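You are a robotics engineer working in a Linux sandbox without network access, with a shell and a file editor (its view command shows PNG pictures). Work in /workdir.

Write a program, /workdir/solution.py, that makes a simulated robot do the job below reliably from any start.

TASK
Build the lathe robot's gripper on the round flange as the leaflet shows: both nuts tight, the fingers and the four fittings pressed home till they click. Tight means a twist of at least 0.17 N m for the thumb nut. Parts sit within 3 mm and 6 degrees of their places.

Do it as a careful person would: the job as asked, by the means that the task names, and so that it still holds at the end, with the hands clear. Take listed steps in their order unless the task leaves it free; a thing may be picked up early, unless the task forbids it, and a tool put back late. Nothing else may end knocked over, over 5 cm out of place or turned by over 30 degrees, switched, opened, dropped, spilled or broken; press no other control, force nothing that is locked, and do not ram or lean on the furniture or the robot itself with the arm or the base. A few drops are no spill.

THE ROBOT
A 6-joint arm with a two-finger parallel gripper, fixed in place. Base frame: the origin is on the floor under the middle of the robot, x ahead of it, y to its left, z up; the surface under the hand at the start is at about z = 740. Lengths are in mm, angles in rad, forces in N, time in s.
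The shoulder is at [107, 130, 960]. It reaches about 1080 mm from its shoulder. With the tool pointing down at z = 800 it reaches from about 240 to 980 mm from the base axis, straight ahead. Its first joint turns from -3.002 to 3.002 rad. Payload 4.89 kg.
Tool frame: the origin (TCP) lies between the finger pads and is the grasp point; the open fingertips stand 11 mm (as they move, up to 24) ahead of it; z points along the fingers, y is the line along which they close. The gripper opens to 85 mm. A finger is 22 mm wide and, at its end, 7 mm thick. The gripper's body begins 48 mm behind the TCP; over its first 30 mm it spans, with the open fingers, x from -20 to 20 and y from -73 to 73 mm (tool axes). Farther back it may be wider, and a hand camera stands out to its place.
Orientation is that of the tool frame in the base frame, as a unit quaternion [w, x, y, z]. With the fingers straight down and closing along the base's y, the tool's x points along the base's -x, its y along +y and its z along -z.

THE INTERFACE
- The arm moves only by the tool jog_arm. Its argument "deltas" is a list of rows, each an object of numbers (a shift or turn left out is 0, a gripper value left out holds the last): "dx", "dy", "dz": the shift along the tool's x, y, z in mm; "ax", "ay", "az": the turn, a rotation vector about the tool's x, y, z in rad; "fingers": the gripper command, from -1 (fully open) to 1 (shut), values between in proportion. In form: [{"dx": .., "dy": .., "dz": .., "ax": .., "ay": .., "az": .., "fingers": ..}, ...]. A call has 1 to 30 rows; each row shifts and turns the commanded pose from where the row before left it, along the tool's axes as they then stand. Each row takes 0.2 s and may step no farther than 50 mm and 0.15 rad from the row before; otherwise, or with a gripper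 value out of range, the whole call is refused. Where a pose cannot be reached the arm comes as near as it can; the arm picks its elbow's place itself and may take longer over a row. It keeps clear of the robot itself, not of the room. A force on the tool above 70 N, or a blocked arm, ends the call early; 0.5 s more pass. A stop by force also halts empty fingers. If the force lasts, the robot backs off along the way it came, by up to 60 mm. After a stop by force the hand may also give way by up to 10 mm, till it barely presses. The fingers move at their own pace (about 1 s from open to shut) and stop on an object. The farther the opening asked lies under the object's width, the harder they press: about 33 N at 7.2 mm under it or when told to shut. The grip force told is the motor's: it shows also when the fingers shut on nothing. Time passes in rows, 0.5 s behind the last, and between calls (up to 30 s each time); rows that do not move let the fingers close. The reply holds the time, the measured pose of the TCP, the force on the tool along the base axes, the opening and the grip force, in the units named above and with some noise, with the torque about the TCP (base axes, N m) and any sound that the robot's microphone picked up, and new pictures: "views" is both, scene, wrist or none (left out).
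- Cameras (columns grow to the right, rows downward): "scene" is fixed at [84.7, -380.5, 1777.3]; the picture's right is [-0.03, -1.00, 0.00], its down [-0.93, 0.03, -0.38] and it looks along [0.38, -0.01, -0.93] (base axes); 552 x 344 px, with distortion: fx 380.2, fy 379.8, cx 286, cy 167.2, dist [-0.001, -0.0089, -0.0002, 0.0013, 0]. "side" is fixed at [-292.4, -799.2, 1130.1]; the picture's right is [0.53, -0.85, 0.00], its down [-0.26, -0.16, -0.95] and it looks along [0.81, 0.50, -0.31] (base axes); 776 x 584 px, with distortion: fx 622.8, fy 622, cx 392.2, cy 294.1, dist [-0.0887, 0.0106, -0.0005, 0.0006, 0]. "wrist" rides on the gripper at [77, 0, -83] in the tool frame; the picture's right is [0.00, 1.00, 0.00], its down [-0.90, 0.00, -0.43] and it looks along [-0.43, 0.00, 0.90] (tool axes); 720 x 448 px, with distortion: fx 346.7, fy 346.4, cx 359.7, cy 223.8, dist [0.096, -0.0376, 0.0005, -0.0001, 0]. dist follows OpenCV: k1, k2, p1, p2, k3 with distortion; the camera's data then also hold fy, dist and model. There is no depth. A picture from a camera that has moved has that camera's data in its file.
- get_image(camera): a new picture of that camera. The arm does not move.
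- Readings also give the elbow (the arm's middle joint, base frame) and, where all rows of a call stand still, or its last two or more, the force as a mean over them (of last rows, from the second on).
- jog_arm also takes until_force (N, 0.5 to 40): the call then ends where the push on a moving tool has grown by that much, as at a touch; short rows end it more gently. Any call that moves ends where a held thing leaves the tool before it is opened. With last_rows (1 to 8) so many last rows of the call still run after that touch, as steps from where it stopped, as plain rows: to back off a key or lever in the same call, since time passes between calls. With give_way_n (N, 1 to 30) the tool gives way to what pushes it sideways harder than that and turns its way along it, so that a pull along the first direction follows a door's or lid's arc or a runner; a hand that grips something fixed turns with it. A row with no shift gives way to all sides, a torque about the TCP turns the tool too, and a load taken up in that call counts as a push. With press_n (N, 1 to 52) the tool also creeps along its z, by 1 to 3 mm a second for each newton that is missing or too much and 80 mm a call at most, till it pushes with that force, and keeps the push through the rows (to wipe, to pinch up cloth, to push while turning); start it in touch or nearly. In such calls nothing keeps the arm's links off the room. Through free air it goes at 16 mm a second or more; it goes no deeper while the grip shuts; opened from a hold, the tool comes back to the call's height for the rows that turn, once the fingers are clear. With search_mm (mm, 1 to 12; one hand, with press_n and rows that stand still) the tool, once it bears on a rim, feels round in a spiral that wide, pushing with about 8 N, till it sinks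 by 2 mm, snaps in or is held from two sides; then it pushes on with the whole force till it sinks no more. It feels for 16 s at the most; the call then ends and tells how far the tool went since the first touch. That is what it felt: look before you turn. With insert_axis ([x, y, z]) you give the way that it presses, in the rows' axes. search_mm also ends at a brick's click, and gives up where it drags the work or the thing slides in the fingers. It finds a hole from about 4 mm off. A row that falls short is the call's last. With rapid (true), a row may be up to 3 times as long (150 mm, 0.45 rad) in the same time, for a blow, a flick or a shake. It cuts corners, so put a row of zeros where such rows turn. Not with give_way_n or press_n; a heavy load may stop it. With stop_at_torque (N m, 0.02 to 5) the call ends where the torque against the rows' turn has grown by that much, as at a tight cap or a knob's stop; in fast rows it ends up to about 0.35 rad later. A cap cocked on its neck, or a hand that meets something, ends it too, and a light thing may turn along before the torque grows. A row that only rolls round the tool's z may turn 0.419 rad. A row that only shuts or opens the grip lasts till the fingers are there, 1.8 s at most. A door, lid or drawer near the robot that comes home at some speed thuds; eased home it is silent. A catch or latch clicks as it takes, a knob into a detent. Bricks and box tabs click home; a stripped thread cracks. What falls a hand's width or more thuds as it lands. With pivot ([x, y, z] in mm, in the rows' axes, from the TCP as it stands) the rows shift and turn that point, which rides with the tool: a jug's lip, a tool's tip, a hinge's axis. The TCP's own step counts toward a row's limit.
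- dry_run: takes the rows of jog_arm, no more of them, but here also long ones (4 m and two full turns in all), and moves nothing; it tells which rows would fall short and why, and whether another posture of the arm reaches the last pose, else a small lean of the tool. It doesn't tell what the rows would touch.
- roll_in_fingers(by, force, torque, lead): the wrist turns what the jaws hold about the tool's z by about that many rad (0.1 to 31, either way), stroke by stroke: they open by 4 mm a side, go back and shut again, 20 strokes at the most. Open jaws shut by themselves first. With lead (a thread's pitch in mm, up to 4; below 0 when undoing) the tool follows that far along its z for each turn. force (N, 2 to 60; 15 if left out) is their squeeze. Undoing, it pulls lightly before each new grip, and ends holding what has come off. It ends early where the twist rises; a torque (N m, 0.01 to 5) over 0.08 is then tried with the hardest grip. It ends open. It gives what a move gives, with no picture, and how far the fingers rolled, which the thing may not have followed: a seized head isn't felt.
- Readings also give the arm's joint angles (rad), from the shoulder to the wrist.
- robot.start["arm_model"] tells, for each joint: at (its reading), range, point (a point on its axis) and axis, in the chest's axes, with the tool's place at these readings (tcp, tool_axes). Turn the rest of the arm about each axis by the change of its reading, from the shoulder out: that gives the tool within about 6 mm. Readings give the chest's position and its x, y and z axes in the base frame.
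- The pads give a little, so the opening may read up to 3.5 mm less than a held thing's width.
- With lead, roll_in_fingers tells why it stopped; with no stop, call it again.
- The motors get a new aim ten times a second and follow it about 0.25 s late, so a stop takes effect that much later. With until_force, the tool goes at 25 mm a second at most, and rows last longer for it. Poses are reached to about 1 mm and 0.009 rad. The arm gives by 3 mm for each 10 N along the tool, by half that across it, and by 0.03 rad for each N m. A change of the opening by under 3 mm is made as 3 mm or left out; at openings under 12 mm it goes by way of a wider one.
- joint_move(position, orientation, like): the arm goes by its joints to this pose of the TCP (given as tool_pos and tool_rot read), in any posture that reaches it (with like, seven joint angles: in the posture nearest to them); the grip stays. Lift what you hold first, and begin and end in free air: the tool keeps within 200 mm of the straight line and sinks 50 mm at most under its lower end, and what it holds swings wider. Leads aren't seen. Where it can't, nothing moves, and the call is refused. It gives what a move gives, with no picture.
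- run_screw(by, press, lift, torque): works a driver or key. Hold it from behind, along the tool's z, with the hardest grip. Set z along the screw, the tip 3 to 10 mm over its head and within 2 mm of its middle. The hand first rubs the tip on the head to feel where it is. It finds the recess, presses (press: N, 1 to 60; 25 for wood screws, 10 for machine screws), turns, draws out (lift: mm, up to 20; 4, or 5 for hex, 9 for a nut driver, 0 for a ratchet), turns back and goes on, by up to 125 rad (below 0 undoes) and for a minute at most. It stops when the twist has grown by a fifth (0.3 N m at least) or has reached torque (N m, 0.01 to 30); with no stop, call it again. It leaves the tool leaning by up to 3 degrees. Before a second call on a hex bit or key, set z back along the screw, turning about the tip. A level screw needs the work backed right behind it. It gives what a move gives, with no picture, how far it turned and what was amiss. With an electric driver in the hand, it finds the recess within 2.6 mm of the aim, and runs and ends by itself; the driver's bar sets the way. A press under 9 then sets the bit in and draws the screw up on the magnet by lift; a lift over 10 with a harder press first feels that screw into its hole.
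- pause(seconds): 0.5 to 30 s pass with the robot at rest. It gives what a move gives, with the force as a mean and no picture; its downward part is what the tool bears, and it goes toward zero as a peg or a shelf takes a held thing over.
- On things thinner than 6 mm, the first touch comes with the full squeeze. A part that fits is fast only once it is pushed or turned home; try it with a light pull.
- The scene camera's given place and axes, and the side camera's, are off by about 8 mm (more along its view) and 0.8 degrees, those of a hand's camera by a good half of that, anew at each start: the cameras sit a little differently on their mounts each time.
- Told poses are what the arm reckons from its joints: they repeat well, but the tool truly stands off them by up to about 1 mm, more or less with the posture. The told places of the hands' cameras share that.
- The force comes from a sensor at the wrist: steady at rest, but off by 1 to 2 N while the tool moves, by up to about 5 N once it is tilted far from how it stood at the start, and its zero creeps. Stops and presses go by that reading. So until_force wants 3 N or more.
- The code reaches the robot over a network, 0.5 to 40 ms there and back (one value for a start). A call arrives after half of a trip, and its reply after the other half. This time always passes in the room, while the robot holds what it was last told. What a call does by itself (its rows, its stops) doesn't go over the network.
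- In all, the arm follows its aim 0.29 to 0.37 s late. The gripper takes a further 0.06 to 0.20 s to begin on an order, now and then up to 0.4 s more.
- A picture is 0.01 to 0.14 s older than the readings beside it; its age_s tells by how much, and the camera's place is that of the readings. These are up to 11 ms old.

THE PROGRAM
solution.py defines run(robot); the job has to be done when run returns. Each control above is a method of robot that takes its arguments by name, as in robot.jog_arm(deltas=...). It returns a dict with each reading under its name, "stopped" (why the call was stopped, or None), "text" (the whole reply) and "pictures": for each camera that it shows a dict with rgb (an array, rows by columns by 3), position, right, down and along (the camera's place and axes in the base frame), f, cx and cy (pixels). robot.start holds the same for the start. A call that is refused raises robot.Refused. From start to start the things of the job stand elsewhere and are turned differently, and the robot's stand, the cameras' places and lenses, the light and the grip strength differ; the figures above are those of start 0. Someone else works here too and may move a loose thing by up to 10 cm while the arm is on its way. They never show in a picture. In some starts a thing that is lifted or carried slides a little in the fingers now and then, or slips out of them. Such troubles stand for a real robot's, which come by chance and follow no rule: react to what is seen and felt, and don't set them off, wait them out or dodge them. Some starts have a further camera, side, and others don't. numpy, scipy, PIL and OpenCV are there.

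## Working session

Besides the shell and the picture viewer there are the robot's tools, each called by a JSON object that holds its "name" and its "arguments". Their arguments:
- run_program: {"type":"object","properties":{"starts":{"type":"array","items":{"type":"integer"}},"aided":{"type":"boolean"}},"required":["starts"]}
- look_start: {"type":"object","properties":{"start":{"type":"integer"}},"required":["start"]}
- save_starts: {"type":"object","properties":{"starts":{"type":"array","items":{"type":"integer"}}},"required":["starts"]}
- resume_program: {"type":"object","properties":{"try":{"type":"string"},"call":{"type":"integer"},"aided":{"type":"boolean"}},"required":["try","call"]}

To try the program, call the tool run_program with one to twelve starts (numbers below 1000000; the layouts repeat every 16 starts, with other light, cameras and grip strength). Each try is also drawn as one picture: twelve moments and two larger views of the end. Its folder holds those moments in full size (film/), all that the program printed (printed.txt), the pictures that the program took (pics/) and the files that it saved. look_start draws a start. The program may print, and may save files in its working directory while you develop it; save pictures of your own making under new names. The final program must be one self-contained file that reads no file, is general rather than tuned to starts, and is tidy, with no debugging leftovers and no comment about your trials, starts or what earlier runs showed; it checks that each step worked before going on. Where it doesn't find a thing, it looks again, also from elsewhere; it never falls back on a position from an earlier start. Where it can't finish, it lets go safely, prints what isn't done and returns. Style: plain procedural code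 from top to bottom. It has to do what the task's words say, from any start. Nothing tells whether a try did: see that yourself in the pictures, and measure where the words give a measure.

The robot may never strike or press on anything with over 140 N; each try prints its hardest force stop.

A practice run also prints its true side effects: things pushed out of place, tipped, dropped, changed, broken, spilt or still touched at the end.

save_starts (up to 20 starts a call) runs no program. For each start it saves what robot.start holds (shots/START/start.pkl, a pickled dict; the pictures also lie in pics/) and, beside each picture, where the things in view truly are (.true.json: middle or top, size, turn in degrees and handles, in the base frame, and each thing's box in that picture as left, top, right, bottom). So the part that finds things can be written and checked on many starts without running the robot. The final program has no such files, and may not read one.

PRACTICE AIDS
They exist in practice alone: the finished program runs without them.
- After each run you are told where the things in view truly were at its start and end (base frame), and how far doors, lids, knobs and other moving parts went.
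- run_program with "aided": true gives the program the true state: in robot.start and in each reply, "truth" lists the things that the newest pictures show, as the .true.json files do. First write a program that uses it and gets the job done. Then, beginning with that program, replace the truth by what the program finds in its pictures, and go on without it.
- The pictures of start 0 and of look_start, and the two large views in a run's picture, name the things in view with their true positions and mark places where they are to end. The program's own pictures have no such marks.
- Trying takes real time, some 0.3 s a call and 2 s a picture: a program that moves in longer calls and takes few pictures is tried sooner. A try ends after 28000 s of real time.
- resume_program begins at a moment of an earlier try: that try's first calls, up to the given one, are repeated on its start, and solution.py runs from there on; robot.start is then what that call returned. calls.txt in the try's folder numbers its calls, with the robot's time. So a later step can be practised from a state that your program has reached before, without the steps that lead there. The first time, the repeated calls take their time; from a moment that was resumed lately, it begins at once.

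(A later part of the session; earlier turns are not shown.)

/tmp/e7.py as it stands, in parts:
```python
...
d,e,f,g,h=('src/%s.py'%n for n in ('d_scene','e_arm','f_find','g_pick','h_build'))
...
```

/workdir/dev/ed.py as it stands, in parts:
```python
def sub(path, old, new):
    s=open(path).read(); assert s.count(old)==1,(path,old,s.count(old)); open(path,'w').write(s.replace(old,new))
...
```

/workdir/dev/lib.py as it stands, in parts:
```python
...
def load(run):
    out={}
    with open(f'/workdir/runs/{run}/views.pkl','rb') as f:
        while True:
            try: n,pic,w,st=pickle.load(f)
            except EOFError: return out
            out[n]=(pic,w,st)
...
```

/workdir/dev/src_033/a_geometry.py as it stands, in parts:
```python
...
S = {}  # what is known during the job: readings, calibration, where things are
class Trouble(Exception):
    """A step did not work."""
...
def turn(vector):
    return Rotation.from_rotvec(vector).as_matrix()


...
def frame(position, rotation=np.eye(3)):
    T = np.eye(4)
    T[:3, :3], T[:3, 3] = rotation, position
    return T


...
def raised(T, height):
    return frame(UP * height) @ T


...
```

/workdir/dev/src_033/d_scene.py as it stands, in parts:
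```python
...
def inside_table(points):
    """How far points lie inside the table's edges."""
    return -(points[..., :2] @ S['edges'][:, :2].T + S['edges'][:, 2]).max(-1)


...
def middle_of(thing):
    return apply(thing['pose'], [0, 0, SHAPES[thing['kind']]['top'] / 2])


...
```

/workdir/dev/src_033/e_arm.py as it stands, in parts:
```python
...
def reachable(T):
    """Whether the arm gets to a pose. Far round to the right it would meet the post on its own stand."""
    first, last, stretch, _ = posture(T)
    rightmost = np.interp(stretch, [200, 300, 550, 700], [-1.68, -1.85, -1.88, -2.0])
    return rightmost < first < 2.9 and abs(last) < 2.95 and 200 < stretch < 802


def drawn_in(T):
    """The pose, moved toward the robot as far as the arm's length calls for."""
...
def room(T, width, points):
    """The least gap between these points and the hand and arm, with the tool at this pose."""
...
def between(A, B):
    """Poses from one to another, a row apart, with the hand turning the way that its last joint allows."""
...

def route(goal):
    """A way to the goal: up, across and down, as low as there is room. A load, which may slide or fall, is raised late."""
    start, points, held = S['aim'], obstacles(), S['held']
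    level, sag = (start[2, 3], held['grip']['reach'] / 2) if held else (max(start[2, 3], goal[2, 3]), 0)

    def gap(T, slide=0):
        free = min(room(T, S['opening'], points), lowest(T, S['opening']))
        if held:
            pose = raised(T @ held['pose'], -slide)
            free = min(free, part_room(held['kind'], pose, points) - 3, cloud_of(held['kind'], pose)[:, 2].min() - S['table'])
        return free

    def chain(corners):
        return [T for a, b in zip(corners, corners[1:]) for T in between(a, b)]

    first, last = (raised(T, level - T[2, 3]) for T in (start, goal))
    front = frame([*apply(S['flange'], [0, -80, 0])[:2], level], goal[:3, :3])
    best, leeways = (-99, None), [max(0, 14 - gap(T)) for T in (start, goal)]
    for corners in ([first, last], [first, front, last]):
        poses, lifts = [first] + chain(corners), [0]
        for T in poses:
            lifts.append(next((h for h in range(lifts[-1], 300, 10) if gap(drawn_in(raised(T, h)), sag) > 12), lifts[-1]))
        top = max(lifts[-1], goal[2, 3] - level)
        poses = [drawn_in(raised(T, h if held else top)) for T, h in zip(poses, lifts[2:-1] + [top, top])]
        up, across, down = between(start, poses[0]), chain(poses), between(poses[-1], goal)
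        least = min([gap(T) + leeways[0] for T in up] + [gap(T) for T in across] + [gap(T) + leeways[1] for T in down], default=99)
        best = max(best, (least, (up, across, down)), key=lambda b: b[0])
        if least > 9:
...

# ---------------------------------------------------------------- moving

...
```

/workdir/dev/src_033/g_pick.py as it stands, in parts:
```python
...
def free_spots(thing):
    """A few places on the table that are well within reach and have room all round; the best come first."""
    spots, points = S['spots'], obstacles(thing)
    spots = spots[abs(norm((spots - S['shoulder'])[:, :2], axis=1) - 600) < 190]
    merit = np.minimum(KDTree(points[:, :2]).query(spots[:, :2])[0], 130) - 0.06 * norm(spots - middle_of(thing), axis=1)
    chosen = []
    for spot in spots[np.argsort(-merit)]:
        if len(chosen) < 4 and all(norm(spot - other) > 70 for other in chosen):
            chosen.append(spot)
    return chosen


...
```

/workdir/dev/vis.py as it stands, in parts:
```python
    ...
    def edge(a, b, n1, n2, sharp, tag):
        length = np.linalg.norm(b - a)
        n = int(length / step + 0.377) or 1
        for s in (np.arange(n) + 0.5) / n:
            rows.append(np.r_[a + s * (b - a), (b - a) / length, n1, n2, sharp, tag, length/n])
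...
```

View /workdir/dev/o.png

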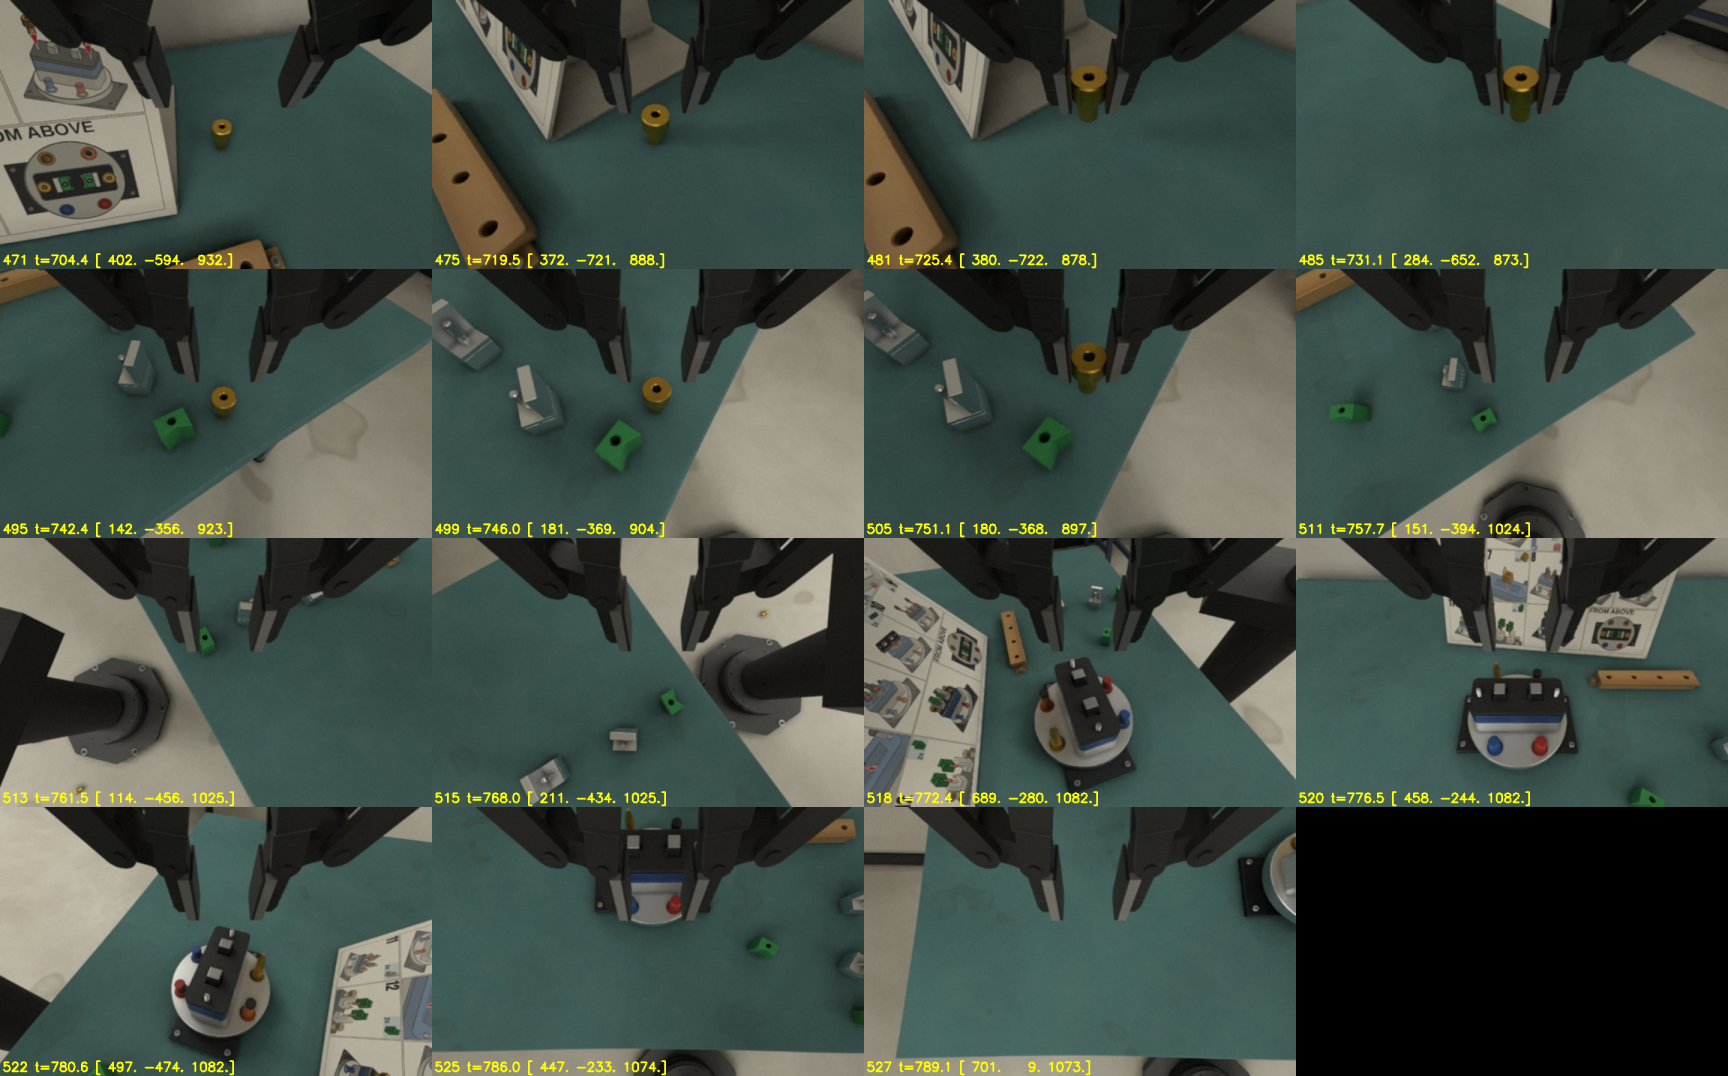

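```bash
cd /workdir && python - <<'E'
exec(open('dev/ed.py').read())
sub('src/e_arm.py', """def route(goal):
    \"\"\"A way to the goal: up, across and down, as low as there is room. A load, which may slide or fall, is raised late.\"\"\"
""", """def inland(T):
    \"\"\"The pose, moved straight in from the table's nearest edge if it is close to it.\"\"\"
    beyond = S['edges'] @ [*T[:2, 3], 1]
    return frame([*S['edges'][beyond.argmax(), :2] * min(0, -150 - beyond.max()), 0]) @ T


def route(goal):
    \"\"\"A way to the goal: up, across and down, as low as there is room. A load is raised late, and kept off the table's edge.\"\"\"
""")
sub('src/e_arm.py', """    for corners in ([first, last], [first, front, last]):
""", """    ways = [[first, inland(first), last]] if held and norm((last - first)[:2, 3]) > 150 else []
    for corners in ways + [[first, last], [first, front, last]]:
""")
sub('src/g_pick.py', """    merit = np.minimum(KDTree(points[:, :2]).query(spots[:, :2])[0], 130) - 0.06 * norm(spots - middle_of(thing), axis=1)
""", """    free = np.minimum(KDTree(points[:, :2]).query(spots[:, :2])[0], inside_table(spots) - 40)
    merit = np.minimum(free, 130) - 0.06 * norm(spots - middle_of(thing), axis=1)
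""")
E
cd dev; cat > t52.py <<'E'
from lib import *
import re
new_inland=inland
tot=np.zeros((2,4));n=0
for d in sorted(glob.glob('/workdir/runs/029_start*')+glob.glob('/workdir/runs/027_start*')):
    run=os.path.basename(d);V=load(run);ns=sorted(V)
    for a,b in zip(ns,ns[1:]):
        sa,sb=V[a][2],V[b][2]
        if sa.get('held') and sb.get('held') and norm((sa['aim']-sb['aim'])[:2,3])>150:
            S.clear();S.update(sa)
            if inside_table(S['aim'][:3,3])>150: continue
            row=[]
            for f in (lambda T:T,new_inland):
                inland=f
                P=sum(route(sb['aim']),[]);P=[S['aim']]+P
                foot=np.array([(T@S['held']['pose'])[:3,3] for T in P]);h=foot[:,2]-S['table'];e=inside_table(foot)
                step=norm(np.diff(foot,axis=0),axis=1)
                row.append([step.sum(),(step*h[1:]*np.exp(-e[1:]/60)).sum()/100,h.max(),sum(not reachable(T) for T in P)])
            tot+=row;n+=1
            if row[1][3]>row[0][3] or row[1][1]>1.15*row[0][1]: print(run,a,S['held']['kind'],round(inside_table(S['aim'][:3,3])),np.round(row).tolist())
print(n,tot/n)
E
OMP_NUM_THREADS=1 timeout 560 python t52.py
```

```text
95 [[396.77  12.57 143.04   0.  ]
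 [396.77  12.57 143.04   0.  ]]
```

```bash
cd /workdir/dev && sed -i 's/^                inland=f/                sys.modules["lib"].inland=f/' t52.py && OMP_NUM_THREADS=1 timeout 560 python t52.py
```

```text
027_start152 82 jaw guide 105 [[264.0, 43.0, 101.0, 0.0], [364.0, 56.0, 123.0, 0.0]]
027_start153 129 nut 77 [[194.0, 21.0, 62.0, 0.0], [349.0, 45.0, 102.0, 0.0]]
027_start158 65 piston 123 [[201.0, 7.0, 91.0, 0.0], [275.0, 8.0, 130.0, 0.0]]
029_start152 74 jaw guide 105 [[265.0, 43.0, 102.0, 0.0], [364.0, 56.0, 124.0, 0.0]]
029_start165 94 jaw 119 [[274.0, 10.0, 141.0, 0.0], [310.0, 15.0, 141.0, 0.0]]
95 [[374.27  14.22 140.88   0.  ]
 [396.77  12.57 143.04   0.  ]]
```

```bash
cd /workdir && cp dev/src_033/e_arm.py src/e_arm.py && python - <<'E'
exec(open('dev/ed.py').read())
sub('src/e_arm.py', """def route(goal):
    \"\"\"A way to the goal: up, across and down, as low as there is room. A load, which may slide or fall, is raised late.\"\"\"
""", """def inland(T):
    \"\"\"A few poses farther in from the table's edge, if this one is close to it.\"\"\"
    beyond = S['edges'] @ [*T[:2, 3], 1]
    inward = np.r_[S['edges'][beyond.argmax(), :2], 0] * (-160 - beyond.max())
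    return [frame(turn([0, 0, angle]) @ inward) @ T for angle in (0, -0.7, 0.7) if beyond.max() > -130]


def peril(poses):
    \"\"\"How long, how high and how near the table's edge these poses carry the held part.\"\"\"
    points = np.array([(T @ S['held']['pose'])[:3, 3] for T in poses])
    return norm(np.diff(points, axis=0), axis=1) @ ((points[:, 2] - S['table']) * np.exp(-inside_table(points) / 60))[1:]


def route(goal):
    \"\"\"A way to the goal: up, across and down, as low as there is room. A load is raised late, and kept off the table's edge.\"\"\"
""")
between('src/e_arm.py', "    best, leeways = (-99, None)", "# ---------------------------------------------------------------- moving", """    detours = [[first, T, last] for T in inland(first) if held and reachable(T) and norm((last - first)[:2, 3]) > 150]
    ways, leeways = [], [max(0, 14 - gap(T)) for T in (start, goal)]
    for corners in [[first, last], *detours, [first, front, last]]:
        poses, lifts = [first] + chain(corners), [0]
        for T in poses:
            lifts.append(next((h for h in range(lifts[-1], 300, 10) if gap(drawn_in(raised(T, h)), sag) > 12), lifts[-1]))
        top = max(lifts[-1], goal[2, 3] - level)
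        poses = [drawn_in(raised(T, h if held else top)) for T, h in zip(poses, lifts[2:-1] + [top, top])]
        up, across, down = between(start, poses[0]), chain(poses), between(poses[-1], goal)
        least = min([gap(T) + leeways[0] for T in up] + [gap(T) for T in across] + [gap(T) + leeways[1] for T in down] + [9])
        ways.append((least, -peril([start] + up + across + down) if held else 0, (up, across, down)))
        if least == 9 and not detours:
            break
    least, _, way = max(ways, key=lambda w: w[:2])
    if least < 3:
        raise Trouble('there is no free way for the arm')
    return way


""")
E
cd dev; sed -i 's/lambda T:T,new_inland/lambda T:[],new_inland/; s/^print(n,tot\/n)/print(n,tot\/n,time.time()-t0)/; s/^new_inland=inland/new_inland=inland;t0=time.time()/' t52.py; OMP_NUM_THREADS=1 timeout 570 python t52.py
```

```text
95 [[374.27  14.22 140.88   0.  ]
 [394.35  11.73 141.31   0.  ]] 85.36404871940613
```

```bash
cd /workdir/dev && sed -e "s#glob.glob('/workdir/runs/029_start\*')+glob.glob('/workdir/runs/027_start\*')#glob.glob('/workdir/runs/028_start*')#" -e "s/>150: continue/>85: continue/" -e "s/if row\[1\]\[3\]>row\[0\]\[3\] or row\[1\]\[1\]>1.15\*row\[0\]\[1\]: print/print/" t52.py > t53.py && OMP_NUM_THREADS=1 timeout 570 python t53.py
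```

```text
028_start166 150 finger 63 [[295.0, 18.0, 170.0, 0.0], [295.0, 18.0, 170.0, 0.0]]
028_start172 35 red valve 79 [[315.0, 18.0, 69.0, 0.0], [362.0, 8.0, 61.0, 0.0]]
028_start172 102 jaw 72 [[366.0, 20.0, 140.0, 0.0], [427.0, 12.0, 140.0, 0.0]]
028_start174 93 jaw 66 [[294.0, 14.0, 119.0, 0.0], [329.0, 11.0, 119.0, 0.0]]
028_start174 121 nut 43 [[430.0, 40.0, 139.0, 0.0], [489.0, 12.0, 139.0, 0.0]]
028_start174 159 pad 41 [[479.0, 23.0, 180.0, 0.0], [549.0, 15.0, 180.0, 0.0]]
6 [[363.41  22.16 136.37   0.  ]
 [408.37  12.8  134.96   0.  ]] 8.631793022155762
```

```bash
cd /workdir && python - <<'E'
exec(open('dev/ed.py').read())
sub('src/e_arm.py', """    detours = [[first, T, last] for T in inland(first) if held and reachable(T) and norm((last - first)[:2, 3]) > 150]
""", """    detours = [[first, T, last] for T in inland(first) if reachable(T)] if held and norm((last - first)[:2, 3]) > 150 else []
""")
E
python dev/build.py final && python dev/lint.py; diff runs/034_start216/solution.py solution.py; rm -rf dev/src_035; cp -r src dev/src_035
```

```text
1900 lines
899a900,912
> def inland(T):
>     """A few poses farther in from the table's edge, if this one is close to it."""
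>     beyond = S['edges'] @ [*T[:2, 3], 1]
>     inward = np.r_[S['edges'][beyond.argmax(), :2], 0] * (-160 - beyond.max())
>     return [frame(turn([0, 0, angle]) @ inward) @ T for angle in (0, -0.7, 0.7) if beyond.max() > -130]
> 
> 
> def peril(poses):
>     """How long, how high and how near the table's edge these poses carry the held part."""
>     points = np.array([(T @ S['held']['pose'])[:3, 3] for T in poses])
>     return norm(np.diff(points, axis=0), axis=1) @ ((points[:, 2] - S['table']) * np.exp(-inside_table(points) / 60))[1:]
> 
> 
901c914
<     """A way to the goal: up, across and down, as low as there is room. A load, which may slide or fall, is raised late."""
---
>     """A way to the goal: up, across and down, as low as there is room. A load is raised late, and kept off the table's edge."""
917,918c930,932
<     best, leeways = (-99, None), [max(0, 14 - gap(T)) for T in (start, goal)]
<     for corners in ([first, last], [first, front, last]):
---
>     detours = [[first, T, last] for T in inland(first) if reachable(T)] if held and norm((last - first)[:2, 3]) > 150 else []
>     ways, leeways = [], [max(0, 14 - gap(T)) for T in (start, goal)]
>     for corners in [[first, last], *detours, [first, front, last]]:
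925,927c939,941
<         least = min([gap(T) + leeways[0] for T in up] + [gap(T) for T in across] + [gap(T) + leeways[1] for T in down], default=99)
<         best = max(best, (least, (up, across, down)), key=lambda b: b[0])
<         if least > 9:
---
>         least = min([gap(T) + leeways[0] for T in up] + [gap(T) for T in across] + [gap(T) + leeways[1] for T in down] + [9])
>         ways.append((least, -peril([start] + up + across + down) if held else 0, (up, across, down)))
>         if least == 9 and not detours:
929c943,944
<     if best[0] < 3:
---
>     least, _, way = max(ways, key=lambda w: w[:2])
>     if least < 3:
931c946
<     return best[1]
---
>     return way
1363c1378,1379
<     merit = np.minimum(KDTree(points[:, :2]).query(spots[:, :2])[0], 130) - 0.06 * norm(spots - middle_of(thing), axis=1)
---
>     free = np.minimum(KDTree(points[:, :2]).query(spots[:, :2])[0], inside_table(spots) - 40)
>     merit = np.minimum(free, 130) - 0.06 * norm(spots - middle_of(thing), axis=1)
```

{"name": "run_program", "arguments": {"starts": [222,224,225,226,227,228,229,230]}}

```text
start 222: the program ran to its end; ended at 1320 s after 696 calls; force stops 0; side effects: none; picture: runs/035_start222/film.png
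truly, at the start (base frame, mm): coil spring middle [731.0, 5.0, 747.0], turned 180.0 degrees; cylinder housing middle [457.0, -238.0, 755.0], turned -168.0 degrees; piston middle [552.0, -166.0, 758.0], turned 118.0 degrees; jaw guide middle [663.0, -142.0, 752.0], turned -67.0 degrees; brass wedge middle [797.0, -308.0, 748.0], turned -59.0 degrees; cover plate middle [904.0, -303.0, 744.0], turned 140.0 degrees; sliding jaw middle [523.0, -113.0, 761.0], turned -116.0 degrees; grip pad middle [363.0, -385.0, 756.0], turned -75.0 degrees; sliding jaw middle [463.0, -425.0, 761.0], turned -35.0 degrees; grip pad middle [196.0, -413.0, 756.0], turned -48.0 degrees; gripper finger middle [308.0, -539.0, 764.0], turned -46.0 degrees; thumb nut middle [161.0, -445.0, 756.0], turned -170.0 degrees; gripper finger middle [253.0, -461.0, 764.0], turned -171.0 degrees; thumb nut middle [476.0, -722.0, 756.0], turned -128.0 degrees; red air valve middle [737.0, -297.0, 760.0], turned 83.0 degrees; brass nozzle middle [465.0, -560.0, 784.0], turned -135.0 degrees
truly, at the end (base frame, mm): coil spring middle [559.0, -347.0, 783.0], turned -165.0 degrees; cylinder housing middle [558.0, -346.0, 791.0], turned 45.0 degrees; piston middle [559.0, -346.0, 808.0], turned 107.0 degrees; jaw guide middle [559.0, -347.0, 818.0], turned -135.0 degrees; brass wedge middle [559.0, -346.0, 820.0], turned -135.0 degrees; cover plate middle [559.0, -346.0, 834.0], turned 45.0 degrees; sliding jaw middle [544.0, -361.0, 833.0], turned -135.0 degrees; grip pad middle [547.0, -359.0, 874.0], turned -135.0 degrees; sliding jaw middle [574.0, -331.0, 833.0], turned 45.0 degrees; grip pad middle [572.0, -334.0, 874.0], turned 45.0 degrees; gripper finger middle [543.0, -363.0, 862.0],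 turned -135.0 degrees; thumb nut middle [522.0, -383.0, 854.0], turned 142.0 degrees; gripper finger middle [576.0, -330.0, 862.0], turned 45.0 degrees; thumb nut middle [596.0, -309.0, 854.0], turned -129.0 degrees; red air valve middle [499.0, -332.0, 783.0], turned 68.0 degrees; brass nozzle middle [618.0, -360.0, 802.0], turned -120.0 degrees
The finger slipped from the fingers and is looked for.
The gripper is built.

start 224: the program ran to its end; ended at 1250 s after 615 calls; force stops 0; side effects: none; picture: runs/035_start224/film.png
truly, at the start (base frame, mm): coil spring middle [528.0, -79.0, 747.0], turned -7.0 degrees; cylinder housing middle [425.0, -221.0, 755.0], turned -149.0 degrees; piston middle [775.0, -152.0, 758.0], turned -176.0 degrees; jaw guide middle [615.0, -212.0, 752.0], turned 60.0 degrees; brass wedge middle [757.0, -221.0, 748.0], turned 81.0 degrees; cover plate middle [652.0, 4.0, 744.0], turned -56.0 degrees; sliding jaw middle [592.0, -337.0, 761.0], turned 31.0 degrees; grip pad middle [361.0, -371.0, 756.0], turned 38.0 degrees; sliding jaw middle [309.0, -510.0, 761.0], turned -20.0 degrees; grip pad middle [127.0, -534.0, 756.0], turned -129.0 degrees; gripper finger middle [400.0, -697.0, 764.0], turned 105.0 degrees; thumb nut middle [410.0, -419.0, 756.0], turned 38.0 degrees; gripper finger middle [330.0, -695.0, 764.0], turned -152.0 degrees; thumb nut middle [224.0, -561.0, 756.0], turned -13.0 degrees; red air valve middle [407.0, -607.0, 760.0], turned -120.0 degrees; brass nozzle middle [394.0, -560.0, 784.0], turned -135.0 degrees
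truly, at the end (base frame, mm): coil spring middle [488.0, -346.0, 783.0], turned -52.0 degrees; cylinder housing middle [488.0, -346.0, 791.0], turned 45.0 degrees; piston middle [488.0, -346.0, 808.0], turned 140.0 degrees; jaw guide middle [489.0, -346.0, 818.0], turned 45.0 degrees; brass wedge middle [489.0, -346.0, 820.0], turned 45.0 degrees; cover plate middle [488.0, -346.0, 834.0], turned -135.0 degrees; sliding jaw middle [474.0, -360.0, 833.0], turned -136.0 degrees; grip pad middle [476.0, -358.0, 874.0], turned -135.0 degrees; sliding jaw middle [504.0, -331.0, 833.0], turned 45.0 degrees; grip pad middle [502.0, -334.0, 874.0], turned 45.0 degrees; gripper finger middle [473.0, -362.0, 862.0], turned -135.0 degrees; thumb nut middle [451.0, -383.0, 854.0], turned -142.0 degrees; gripper finger middle [505.0, -330.0, 862.0], turned 45.0 degrees; thumb nut middle [525.0, -310.0, 854.0], turned -73.0 degrees; red air valve middle [429.0, -332.0, 783.0], turned -117.0 degrees; brass nozzle middle [547.0, -360.0, 802.0], turned -101.0 degrees
The gripper is built.

start 225: the program ran to its end; ended at 1464 s after 737 calls; force stops 0; side effects: none; picture: runs/035_start225/film.png
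truly, at the start (base frame, mm): coil spring middle [646.0, -321.0, 747.0], turned -129.0 degrees; cylinder housing middle [640.0, -145.0, 755.0], turned 178.0 degrees; piston middle [841.0, -281.0, 758.0], turned 1.0 degrees; jaw guide middle [434.0, -230.0, 752.0], turned 3.0 degrees; brass wedge middle [706.0, -51.0, 748.0], turned 46.0 degrees; cover plate middle [838.0, -180.0, 744.0], turned 41.0 degrees; sliding jaw middle [494.0, -621.0, 761.0], turned 138.0 degrees; grip pad middle [590.0, -493.0, 756.0], turned -171.0 degrees; sliding jaw middle [286.0, -579.0, 761.0], turned 94.0 degrees; grip pad middle [222.0, -380.0, 756.0], turned 126.0 degrees; gripper finger middle [372.0, -400.0, 764.0], turned -66.0 degrees; thumb nut middle [300.0, -701.0, 756.0], turned -137.0 degrees; gripper finger middle [526.0, -714.0, 764.0], turned -43.0 degrees; thumb nut middle [139.0, -544.0, 756.0], turned -39.0 degrees; red air valve middle [436.0, -361.0, 760.0], turned -56.0 degrees; brass nozzle middle [430.0, -596.0, 784.0], turned -135.0 degrees
truly, at the end (base frame, mm): coil spring middle [523.0, -382.0, 783.0], turned -98.0 degrees; cylinder housing middle [523.0, -382.0, 791.0], turned 45.0 degrees; piston middle [523.0, -382.0, 808.0], turned -27.0 degrees; jaw guide middle [523.0, -382.0, 818.0], turned -135.0 degrees; brass wedge middle [524.0, -382.0, 820.0], turned -135.0 degrees; cover plate middle [523.0, -382.0, 834.0], turned -135.0 degrees; sliding jaw middle [507.0, -397.0, 833.0], turned -135.0 degrees; grip pad middle [510.0, -395.0, 874.0], turned -135.0 degrees; sliding jaw middle [538.0, -366.0, 833.0], turned 45.0 degrees; grip pad middle [535.0, -369.0, 874.0], turned 46.0 degrees; gripper finger middle [506.0, -399.0, 862.0], turned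 -135.0 degrees; thumb nut middle [486.0, -419.0, 854.0], turned 151.0 degrees; gripper finger middle [539.0, -365.0, 862.0], turned 45.0 degrees; thumb nut middle [560.0, -345.0, 854.0], turned -100.0 degrees; red air valve middle [464.0, -368.0, 783.0], turned -117.0 degrees; brass nozzle middle [583.0, -396.0, 802.0], turned -104.0 degrees
The cover slipped from the fingers and is looked for.
The finger slipped from the fingers and is looked for.
The pad slipped from the fingers and is looked for.
The gripper is built.

start 226: the program ran to its end; ended at 1381 s after 663 calls; force stops 0; side effects: none; picture: runs/035_start226/film.png
truly, at the start (base frame, mm): coil spring middle [960.0, -293.0, 747.0], turned -51.0 degrees; cylinder housing middle [596.0, -162.0, 755.0], turned 61.0 degrees; piston middle [821.0, -172.0, 758.0], turned 171.0 degrees; jaw guide middle [446.0, -312.0, 752.0], turned -153.0 degrees; brass wedge middle [779.0, -342.0, 748.0], turned 22.0 degrees; cover plate middle [681.0, -294.0, 744.0], turned -129.0 degrees; sliding jaw middle [334.0, -620.0, 761.0], turned 138.0 degrees; grip pad middle [611.0, -752.0, 756.0], turned 5.0 degrees; sliding jaw middle [476.0, -532.0, 761.0], turned -176.0 degrees; grip pad middle [243.0, -572.0, 756.0], turned 78.0 degrees; gripper finger middle [648.0, -505.0, 764.0], turned -7.0 degrees; thumb nut middle [543.0, -529.0, 756.0], turned 168.0 degrees; gripper finger middle [414.0, -433.0, 764.0], turned 131.0 degrees; thumb nut middle [263.0, -699.0, 756.0], turned 30.0 degrees; red air valve middle [542.0, -262.0, 760.0], turned 92.0 degrees; brass nozzle middle [465.0, -631.0, 784.0], turned -135.0 degrees
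truly, at the end (base frame, mm): coil spring middle [558.0, -417.0, 783.0], turned -126.0 degrees; cylinder housing middle [559.0, -416.0, 791.0], turned 45.0 degrees; piston middle [559.0, -417.0, 808.0], turned 157.0 degrees; jaw guide middle [558.0, -417.0, 818.0], turned 45.0 degrees; brass wedge middle [558.0, -417.0, 820.0], turned -135.0 degrees; cover plate middle [558.0, -417.0, 834.0], turned -135.0 degrees; sliding jaw middle [572.0, -402.0, 833.0], turned 45.0 degrees; grip pad middle [570.0, -404.0, 874.0], turned 45.0 degrees; sliding jaw middle [543.0, -432.0, 833.0], turned -135.0 degrees; grip pad middle [546.0, -429.0, 874.0], turned -135.0 degrees; gripper finger middle [541.0, -433.0, 862.0], turned -135.0 degrees; thumb nut middle [522.0, -454.0, 854.0], turned 136.0 degrees; gripper finger middle [574.0, -401.0, 862.0], turned 45.0 degrees; thumb nut middle [596.0, -380.0, 854.0], turned -32.0 degrees; red air valve middle [499.0, -403.0, 783.0], turned 75.0 degrees; brass nozzle middle [618.0, -431.0, 802.0], turned -105.0 degrees
The gripper is built.

start 227: the program ran to its end; ended at 1380 s after 691 calls; force stops 0; side effects: none; picture: runs/035_start227/film.png
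truly, at the start (base frame, mm): coil spring middle [547.0, -152.0, 747.0], turned 147.0 degrees; cylinder housing middle [755.0, 29.0, 755.0], turned 85.0 degrees; piston middle [483.0, -197.0, 758.0], turned 81.0 degrees; jaw guide middle [688.0, -185.0, 752.0], turned -33.0 degrees; brass wedge middle [822.0, -134.0, 748.0], turned 78.0 degrees; cover plate middle [911.0, -237.0, 744.0], turned 126.0 degrees; sliding jaw middle [566.0, -450.0, 761.0], turned -124.0 degrees; grip pad middle [238.0, -601.0, 756.0], turned -44.0 degrees; sliding jaw middle [169.0, -531.0, 761.0], turned -41.0 degrees; grip pad middle [289.0, -382.0, 756.0], turned 99.0 degrees; gripper finger middle [343.0, -253.0, 764.0], turned 107.0 degrees; thumb nut middle [418.0, -379.0, 756.0], turned 173.0 degrees; gripper finger middle [468.0, -630.0, 764.0], turned -116.0 degrees; thumb nut middle [464.0, -423.0, 756.0], turned -41.0 degrees; red air valve middle [746.0, -388.0, 760.0], turned -104.0 degrees; brass nozzle middle [465.0, -560.0, 784.0], turned -135.0 degrees
truly, at the end (base frame, mm): coil spring middle [559.0, -346.0, 783.0], turned 176.0 degrees; cylinder housing middle [559.0, -346.0, 791.0], turned 45.0 degrees; piston middle [559.0, -346.0, 808.0], turned -126.0 degrees; jaw guide middle [559.0, -346.0, 818.0], turned -135.0 degrees; brass wedge middle [559.0, -347.0, 820.0], turned 45.0 degrees; cover plate middle [559.0, -346.0, 834.0], turned 45.0 degrees; sliding jaw middle [544.0, -362.0, 833.0], turned -135.0 degrees; grip pad middle [570.0, -335.0, 874.0], turned 45.0 degrees; sliding jaw middle [573.0, -332.0, 833.0], turned 45.0 degrees; grip pad middle [547.0, -359.0, 874.0], turned -135.0 degrees; gripper finger middle [543.0, -363.0, 862.0], turned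 -135.0 degrees; thumb nut middle [596.0, -309.0, 854.0], turned -127.0 degrees; gripper finger middle [574.0, -331.0, 862.0], turned 45.0 degrees; thumb nut middle [522.0, -383.0, 854.0], turned -86.0 degrees; red air valve middle [499.0, -332.0, 783.0], turned -102.0 degrees; brass nozzle middle [618.0, -360.0, 802.0], turned -120.0 degrees
The piston slipped from the fingers and is looked for.
The gripper is built.

start 228: the program ran to its end; ended at 1375 s after 684 calls; force stops 0; side effects: none; picture: runs/035_start228/film.png
truly, at the start (base frame, mm): coil spring middle [710.0, -284.0, 747.0], turned -114.0 degrees; cylinder housing middle [967.0, -155.0, 755.0], turned -159.0 degrees; piston middle [829.0, -160.0, 758.0], turned 154.0 degrees; jaw guide middle [840.0, -347.0, 752.0], turned -81.0 degrees; brass wedge middle [894.0, -97.0, 748.0], turned 92.0 degrees; cover plate middle [586.0, -341.0, 744.0], turned 8.0 degrees; sliding jaw middle [534.0, -801.0, 761.0], turned 52.0 degrees; grip pad middle [467.0, -734.0, 756.0], turned -151.0 degrees; sliding jaw middle [364.0, -581.0, 761.0], turned 138.0 degrees; grip pad middle [691.0, -626.0, 756.0], turned -157.0 degrees; gripper finger middle [730.0, -186.0, 764.0], turned -149.0 degrees; thumb nut middle [402.0, -618.0, 756.0], turned 150.0 degrees; gripper finger middle [480.0, -548.0, 764.0], turned 171.0 degrees; thumb nut middle [478.0, -427.0, 756.0], turned -68.0 degrees; red air valve middle [649.0, -799.0, 760.0], turned 60.0 degrees; brass nozzle middle [607.0, -631.0, 784.0], turned -135.0 degrees
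truly, at the end (base frame, mm): coil spring middle [700.0, -417.0, 783.0], turned -73.0 degrees; cylinder housing middle [701.0, -417.0, 791.0], turned -135.0 degrees; piston middle [700.0, -417.0, 808.0], turned 127.0 degrees; jaw guide middle [700.0, -417.0, 818.0], turned 45.0 degrees; brass wedge middle [700.0, -417.0, 820.0], turned -135.0 degrees; cover plate middle [700.0, -417.0, 834.0], turned 45.0 degrees; sliding jaw middle [716.0, -402.0, 833.0], turned 45.0 degrees; grip pad middle [713.0, -405.0, 874.0], turned 45.0 degrees; sliding jaw middle [686.0, -432.0, 833.0], turned -135.0 degrees; grip pad middle [689.0, -429.0, 874.0], turned -135.0 degrees; gripper finger middle [717.0, -400.0, 862.0], turned 45.0 degrees; thumb nut middle [737.0, -380.0, 854.0], turned -133.0 degrees; gripper finger middle [684.0, -433.0, 862.0], turned -135.0 degrees; thumb nut middle [663.0, -454.0, 854.0], turned -160.0 degrees; red air valve middle [641.0, -403.0, 783.0], turned 74.0 degrees; brass nozzle middle [760.0, -431.0, 802.0], turned -121.0 degrees
The gripper is built.

start 229: the program ran to its end; ended at 1392 s after 682 calls; force stops 0; side effects: none; picture: runs/035_start229/film.png
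truly, at the start (base frame, mm): coil spring middle [776.0, -172.0, 747.0], turned -41.0 degrees; cylinder housing middle [497.0, -182.0, 755.0], turned -178.0 degrees; piston middle [813.0, -109.0, 758.0], turned 99.0 degrees; jaw guide middle [606.0, 10.0, 752.0], turned -49.0 degrees; brass wedge middle [683.0, -117.0, 748.0], turned 63.0 degrees; cover plate middle [645.0, -289.0, 744.0], turned 86.0 degrees; sliding jaw middle [273.0, -370.0, 761.0], turned -150.0 degrees; grip pad middle [386.0, -351.0, 756.0], turned 118.0 degrees; sliding jaw middle [151.0, -587.0, 761.0], turned -70.0 degrees; grip pad middle [345.0, -408.0, 756.0], turned 80.0 degrees; gripper finger middle [566.0, -433.0, 764.0], turned 47.0 degrees; thumb nut middle [405.0, -478.0, 756.0], turned 56.0 degrees; gripper finger middle [295.0, -427.0, 764.0], turned 65.0 degrees; thumb nut middle [239.0, -573.0, 756.0], turned -82.0 degrees; red air valve middle [612.0, -400.0, 760.0], turned 95.0 degrees; brass nozzle middle [394.0, -560.0, 784.0], turned -135.0 degrees
truly, at the end (base frame, mm): coil spring middle [487.0, -346.0, 783.0], turned -87.0 degrees; cylinder housing middle [488.0, -347.0, 791.0], turned 45.0 degrees; piston middle [488.0, -347.0, 808.0], turned 56.0 degrees; jaw guide middle [488.0, -347.0, 818.0], turned -135.0 degrees; brass wedge middle [488.0, -346.0, 820.0], turned -135.0 degrees; cover plate middle [488.0, -347.0, 834.0], turned 45.0 degrees; sliding jaw middle [473.0, -362.0, 833.0], turned -135.0 degrees; grip pad middle [501.0, -335.0, 874.0], turned 45.0 degrees; sliding jaw middle [504.0, -332.0, 833.0], turned 45.0 degrees; grip pad middle [475.0, -359.0, 874.0], turned -136.0 degrees; gripper finger middle [505.0, -331.0, 862.0], turned 45.0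 degrees; thumb nut middle [451.0, -383.0, 854.0], turned -37.0 degrees; gripper finger middle [472.0, -363.0, 862.0], turned -135.0 degrees; thumb nut middle [525.0, -310.0, 854.0], turned -142.0 degrees; red air valve middle [429.0, -332.0, 783.0], turned 82.0 degrees; brass nozzle middle [547.0, -360.0, 802.0], turned -101.0 degrees
The gripper is built.

start 230: the program ran to its end; ended at 1235 s after 655 calls; force stops 0; side effects: none; picture: runs/035_start230/film.png
truly, at the start (base frame, mm): coil spring middle [705.0, -401.0, 747.0], turned 67.0 degrees; cylinder housing middle [734.0, -260.0, 755.0], turned 9.0 degrees; piston middle [1025.0, -276.0, 758.0], turned -56.0 degrees; jaw guide middle [945.0, -111.0, 752.0], turned 130.0 degrees; brass wedge middle [846.0, -111.0, 748.0], turned 26.0 degrees; cover plate middle [868.0, -385.0, 744.0], turned 170.0 degrees; sliding jaw middle [536.0, -722.0, 761.0], turned 13.0 degrees; grip pad middle [471.0, -615.0, 756.0], turned -65.0 degrees; sliding jaw middle [607.0, -609.0, 761.0], turned -108.0 degrees; grip pad middle [564.0, -561.0, 756.0], turned -74.0 degrees; gripper finger middle [452.0, -331.0, 764.0], turned -29.0 degrees; thumb nut middle [585.0, -655.0, 756.0], turned -78.0 degrees; gripper finger middle [754.0, -487.0, 764.0], turned -40.0 degrees; thumb nut middle [444.0, -491.0, 756.0], turned -141.0 degrees; red air valve middle [642.0, -320.0, 760.0], turned -177.0 degrees; brass nozzle middle [501.0, -666.0, 784.0], turned -135.0 degrees
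truly, at the end (base frame, mm): coil spring middle [594.0, -452.0, 783.0], turned 127.0 degrees; cylinder housing middle [594.0, -452.0, 791.0], turned -135.0 degrees; piston middle [594.0, -453.0, 808.0], turned -99.0 degrees; jaw guide middle [594.0, -452.0, 818.0], turned 45.0 degrees; brass wedge middle [594.0, -452.0, 820.0], turned -135.0 degrees; cover plate middle [594.0, -452.0, 834.0], turned 45.0 degrees; sliding jaw middle [609.0, -437.0, 833.0], turned 45.0 degrees; grip pad middle [582.0, -465.0, 874.0], turned -135.0 degrees; sliding jaw middle [579.0, -468.0, 833.0], turned -135.0 degrees; grip pad middle [606.0, -439.0, 874.0], turned 45.0 degrees; gripper finger middle [610.0, -436.0, 862.0], turned 45.0 degrees; thumb nut middle [631.0, -416.0, 854.0], turned -165.0 degrees; gripper finger middle [578.0, -469.0, 862.0], turned -135.0 degrees; thumb nut middle [557.0, -489.0, 854.0], turned 129.0 degrees; red air valve middle [535.0, -438.0, 783.0], turned 167.0 degrees; brass nozzle middle [654.0, -466.0, 802.0], turned -120.0 degrees
The gripper is built.
```

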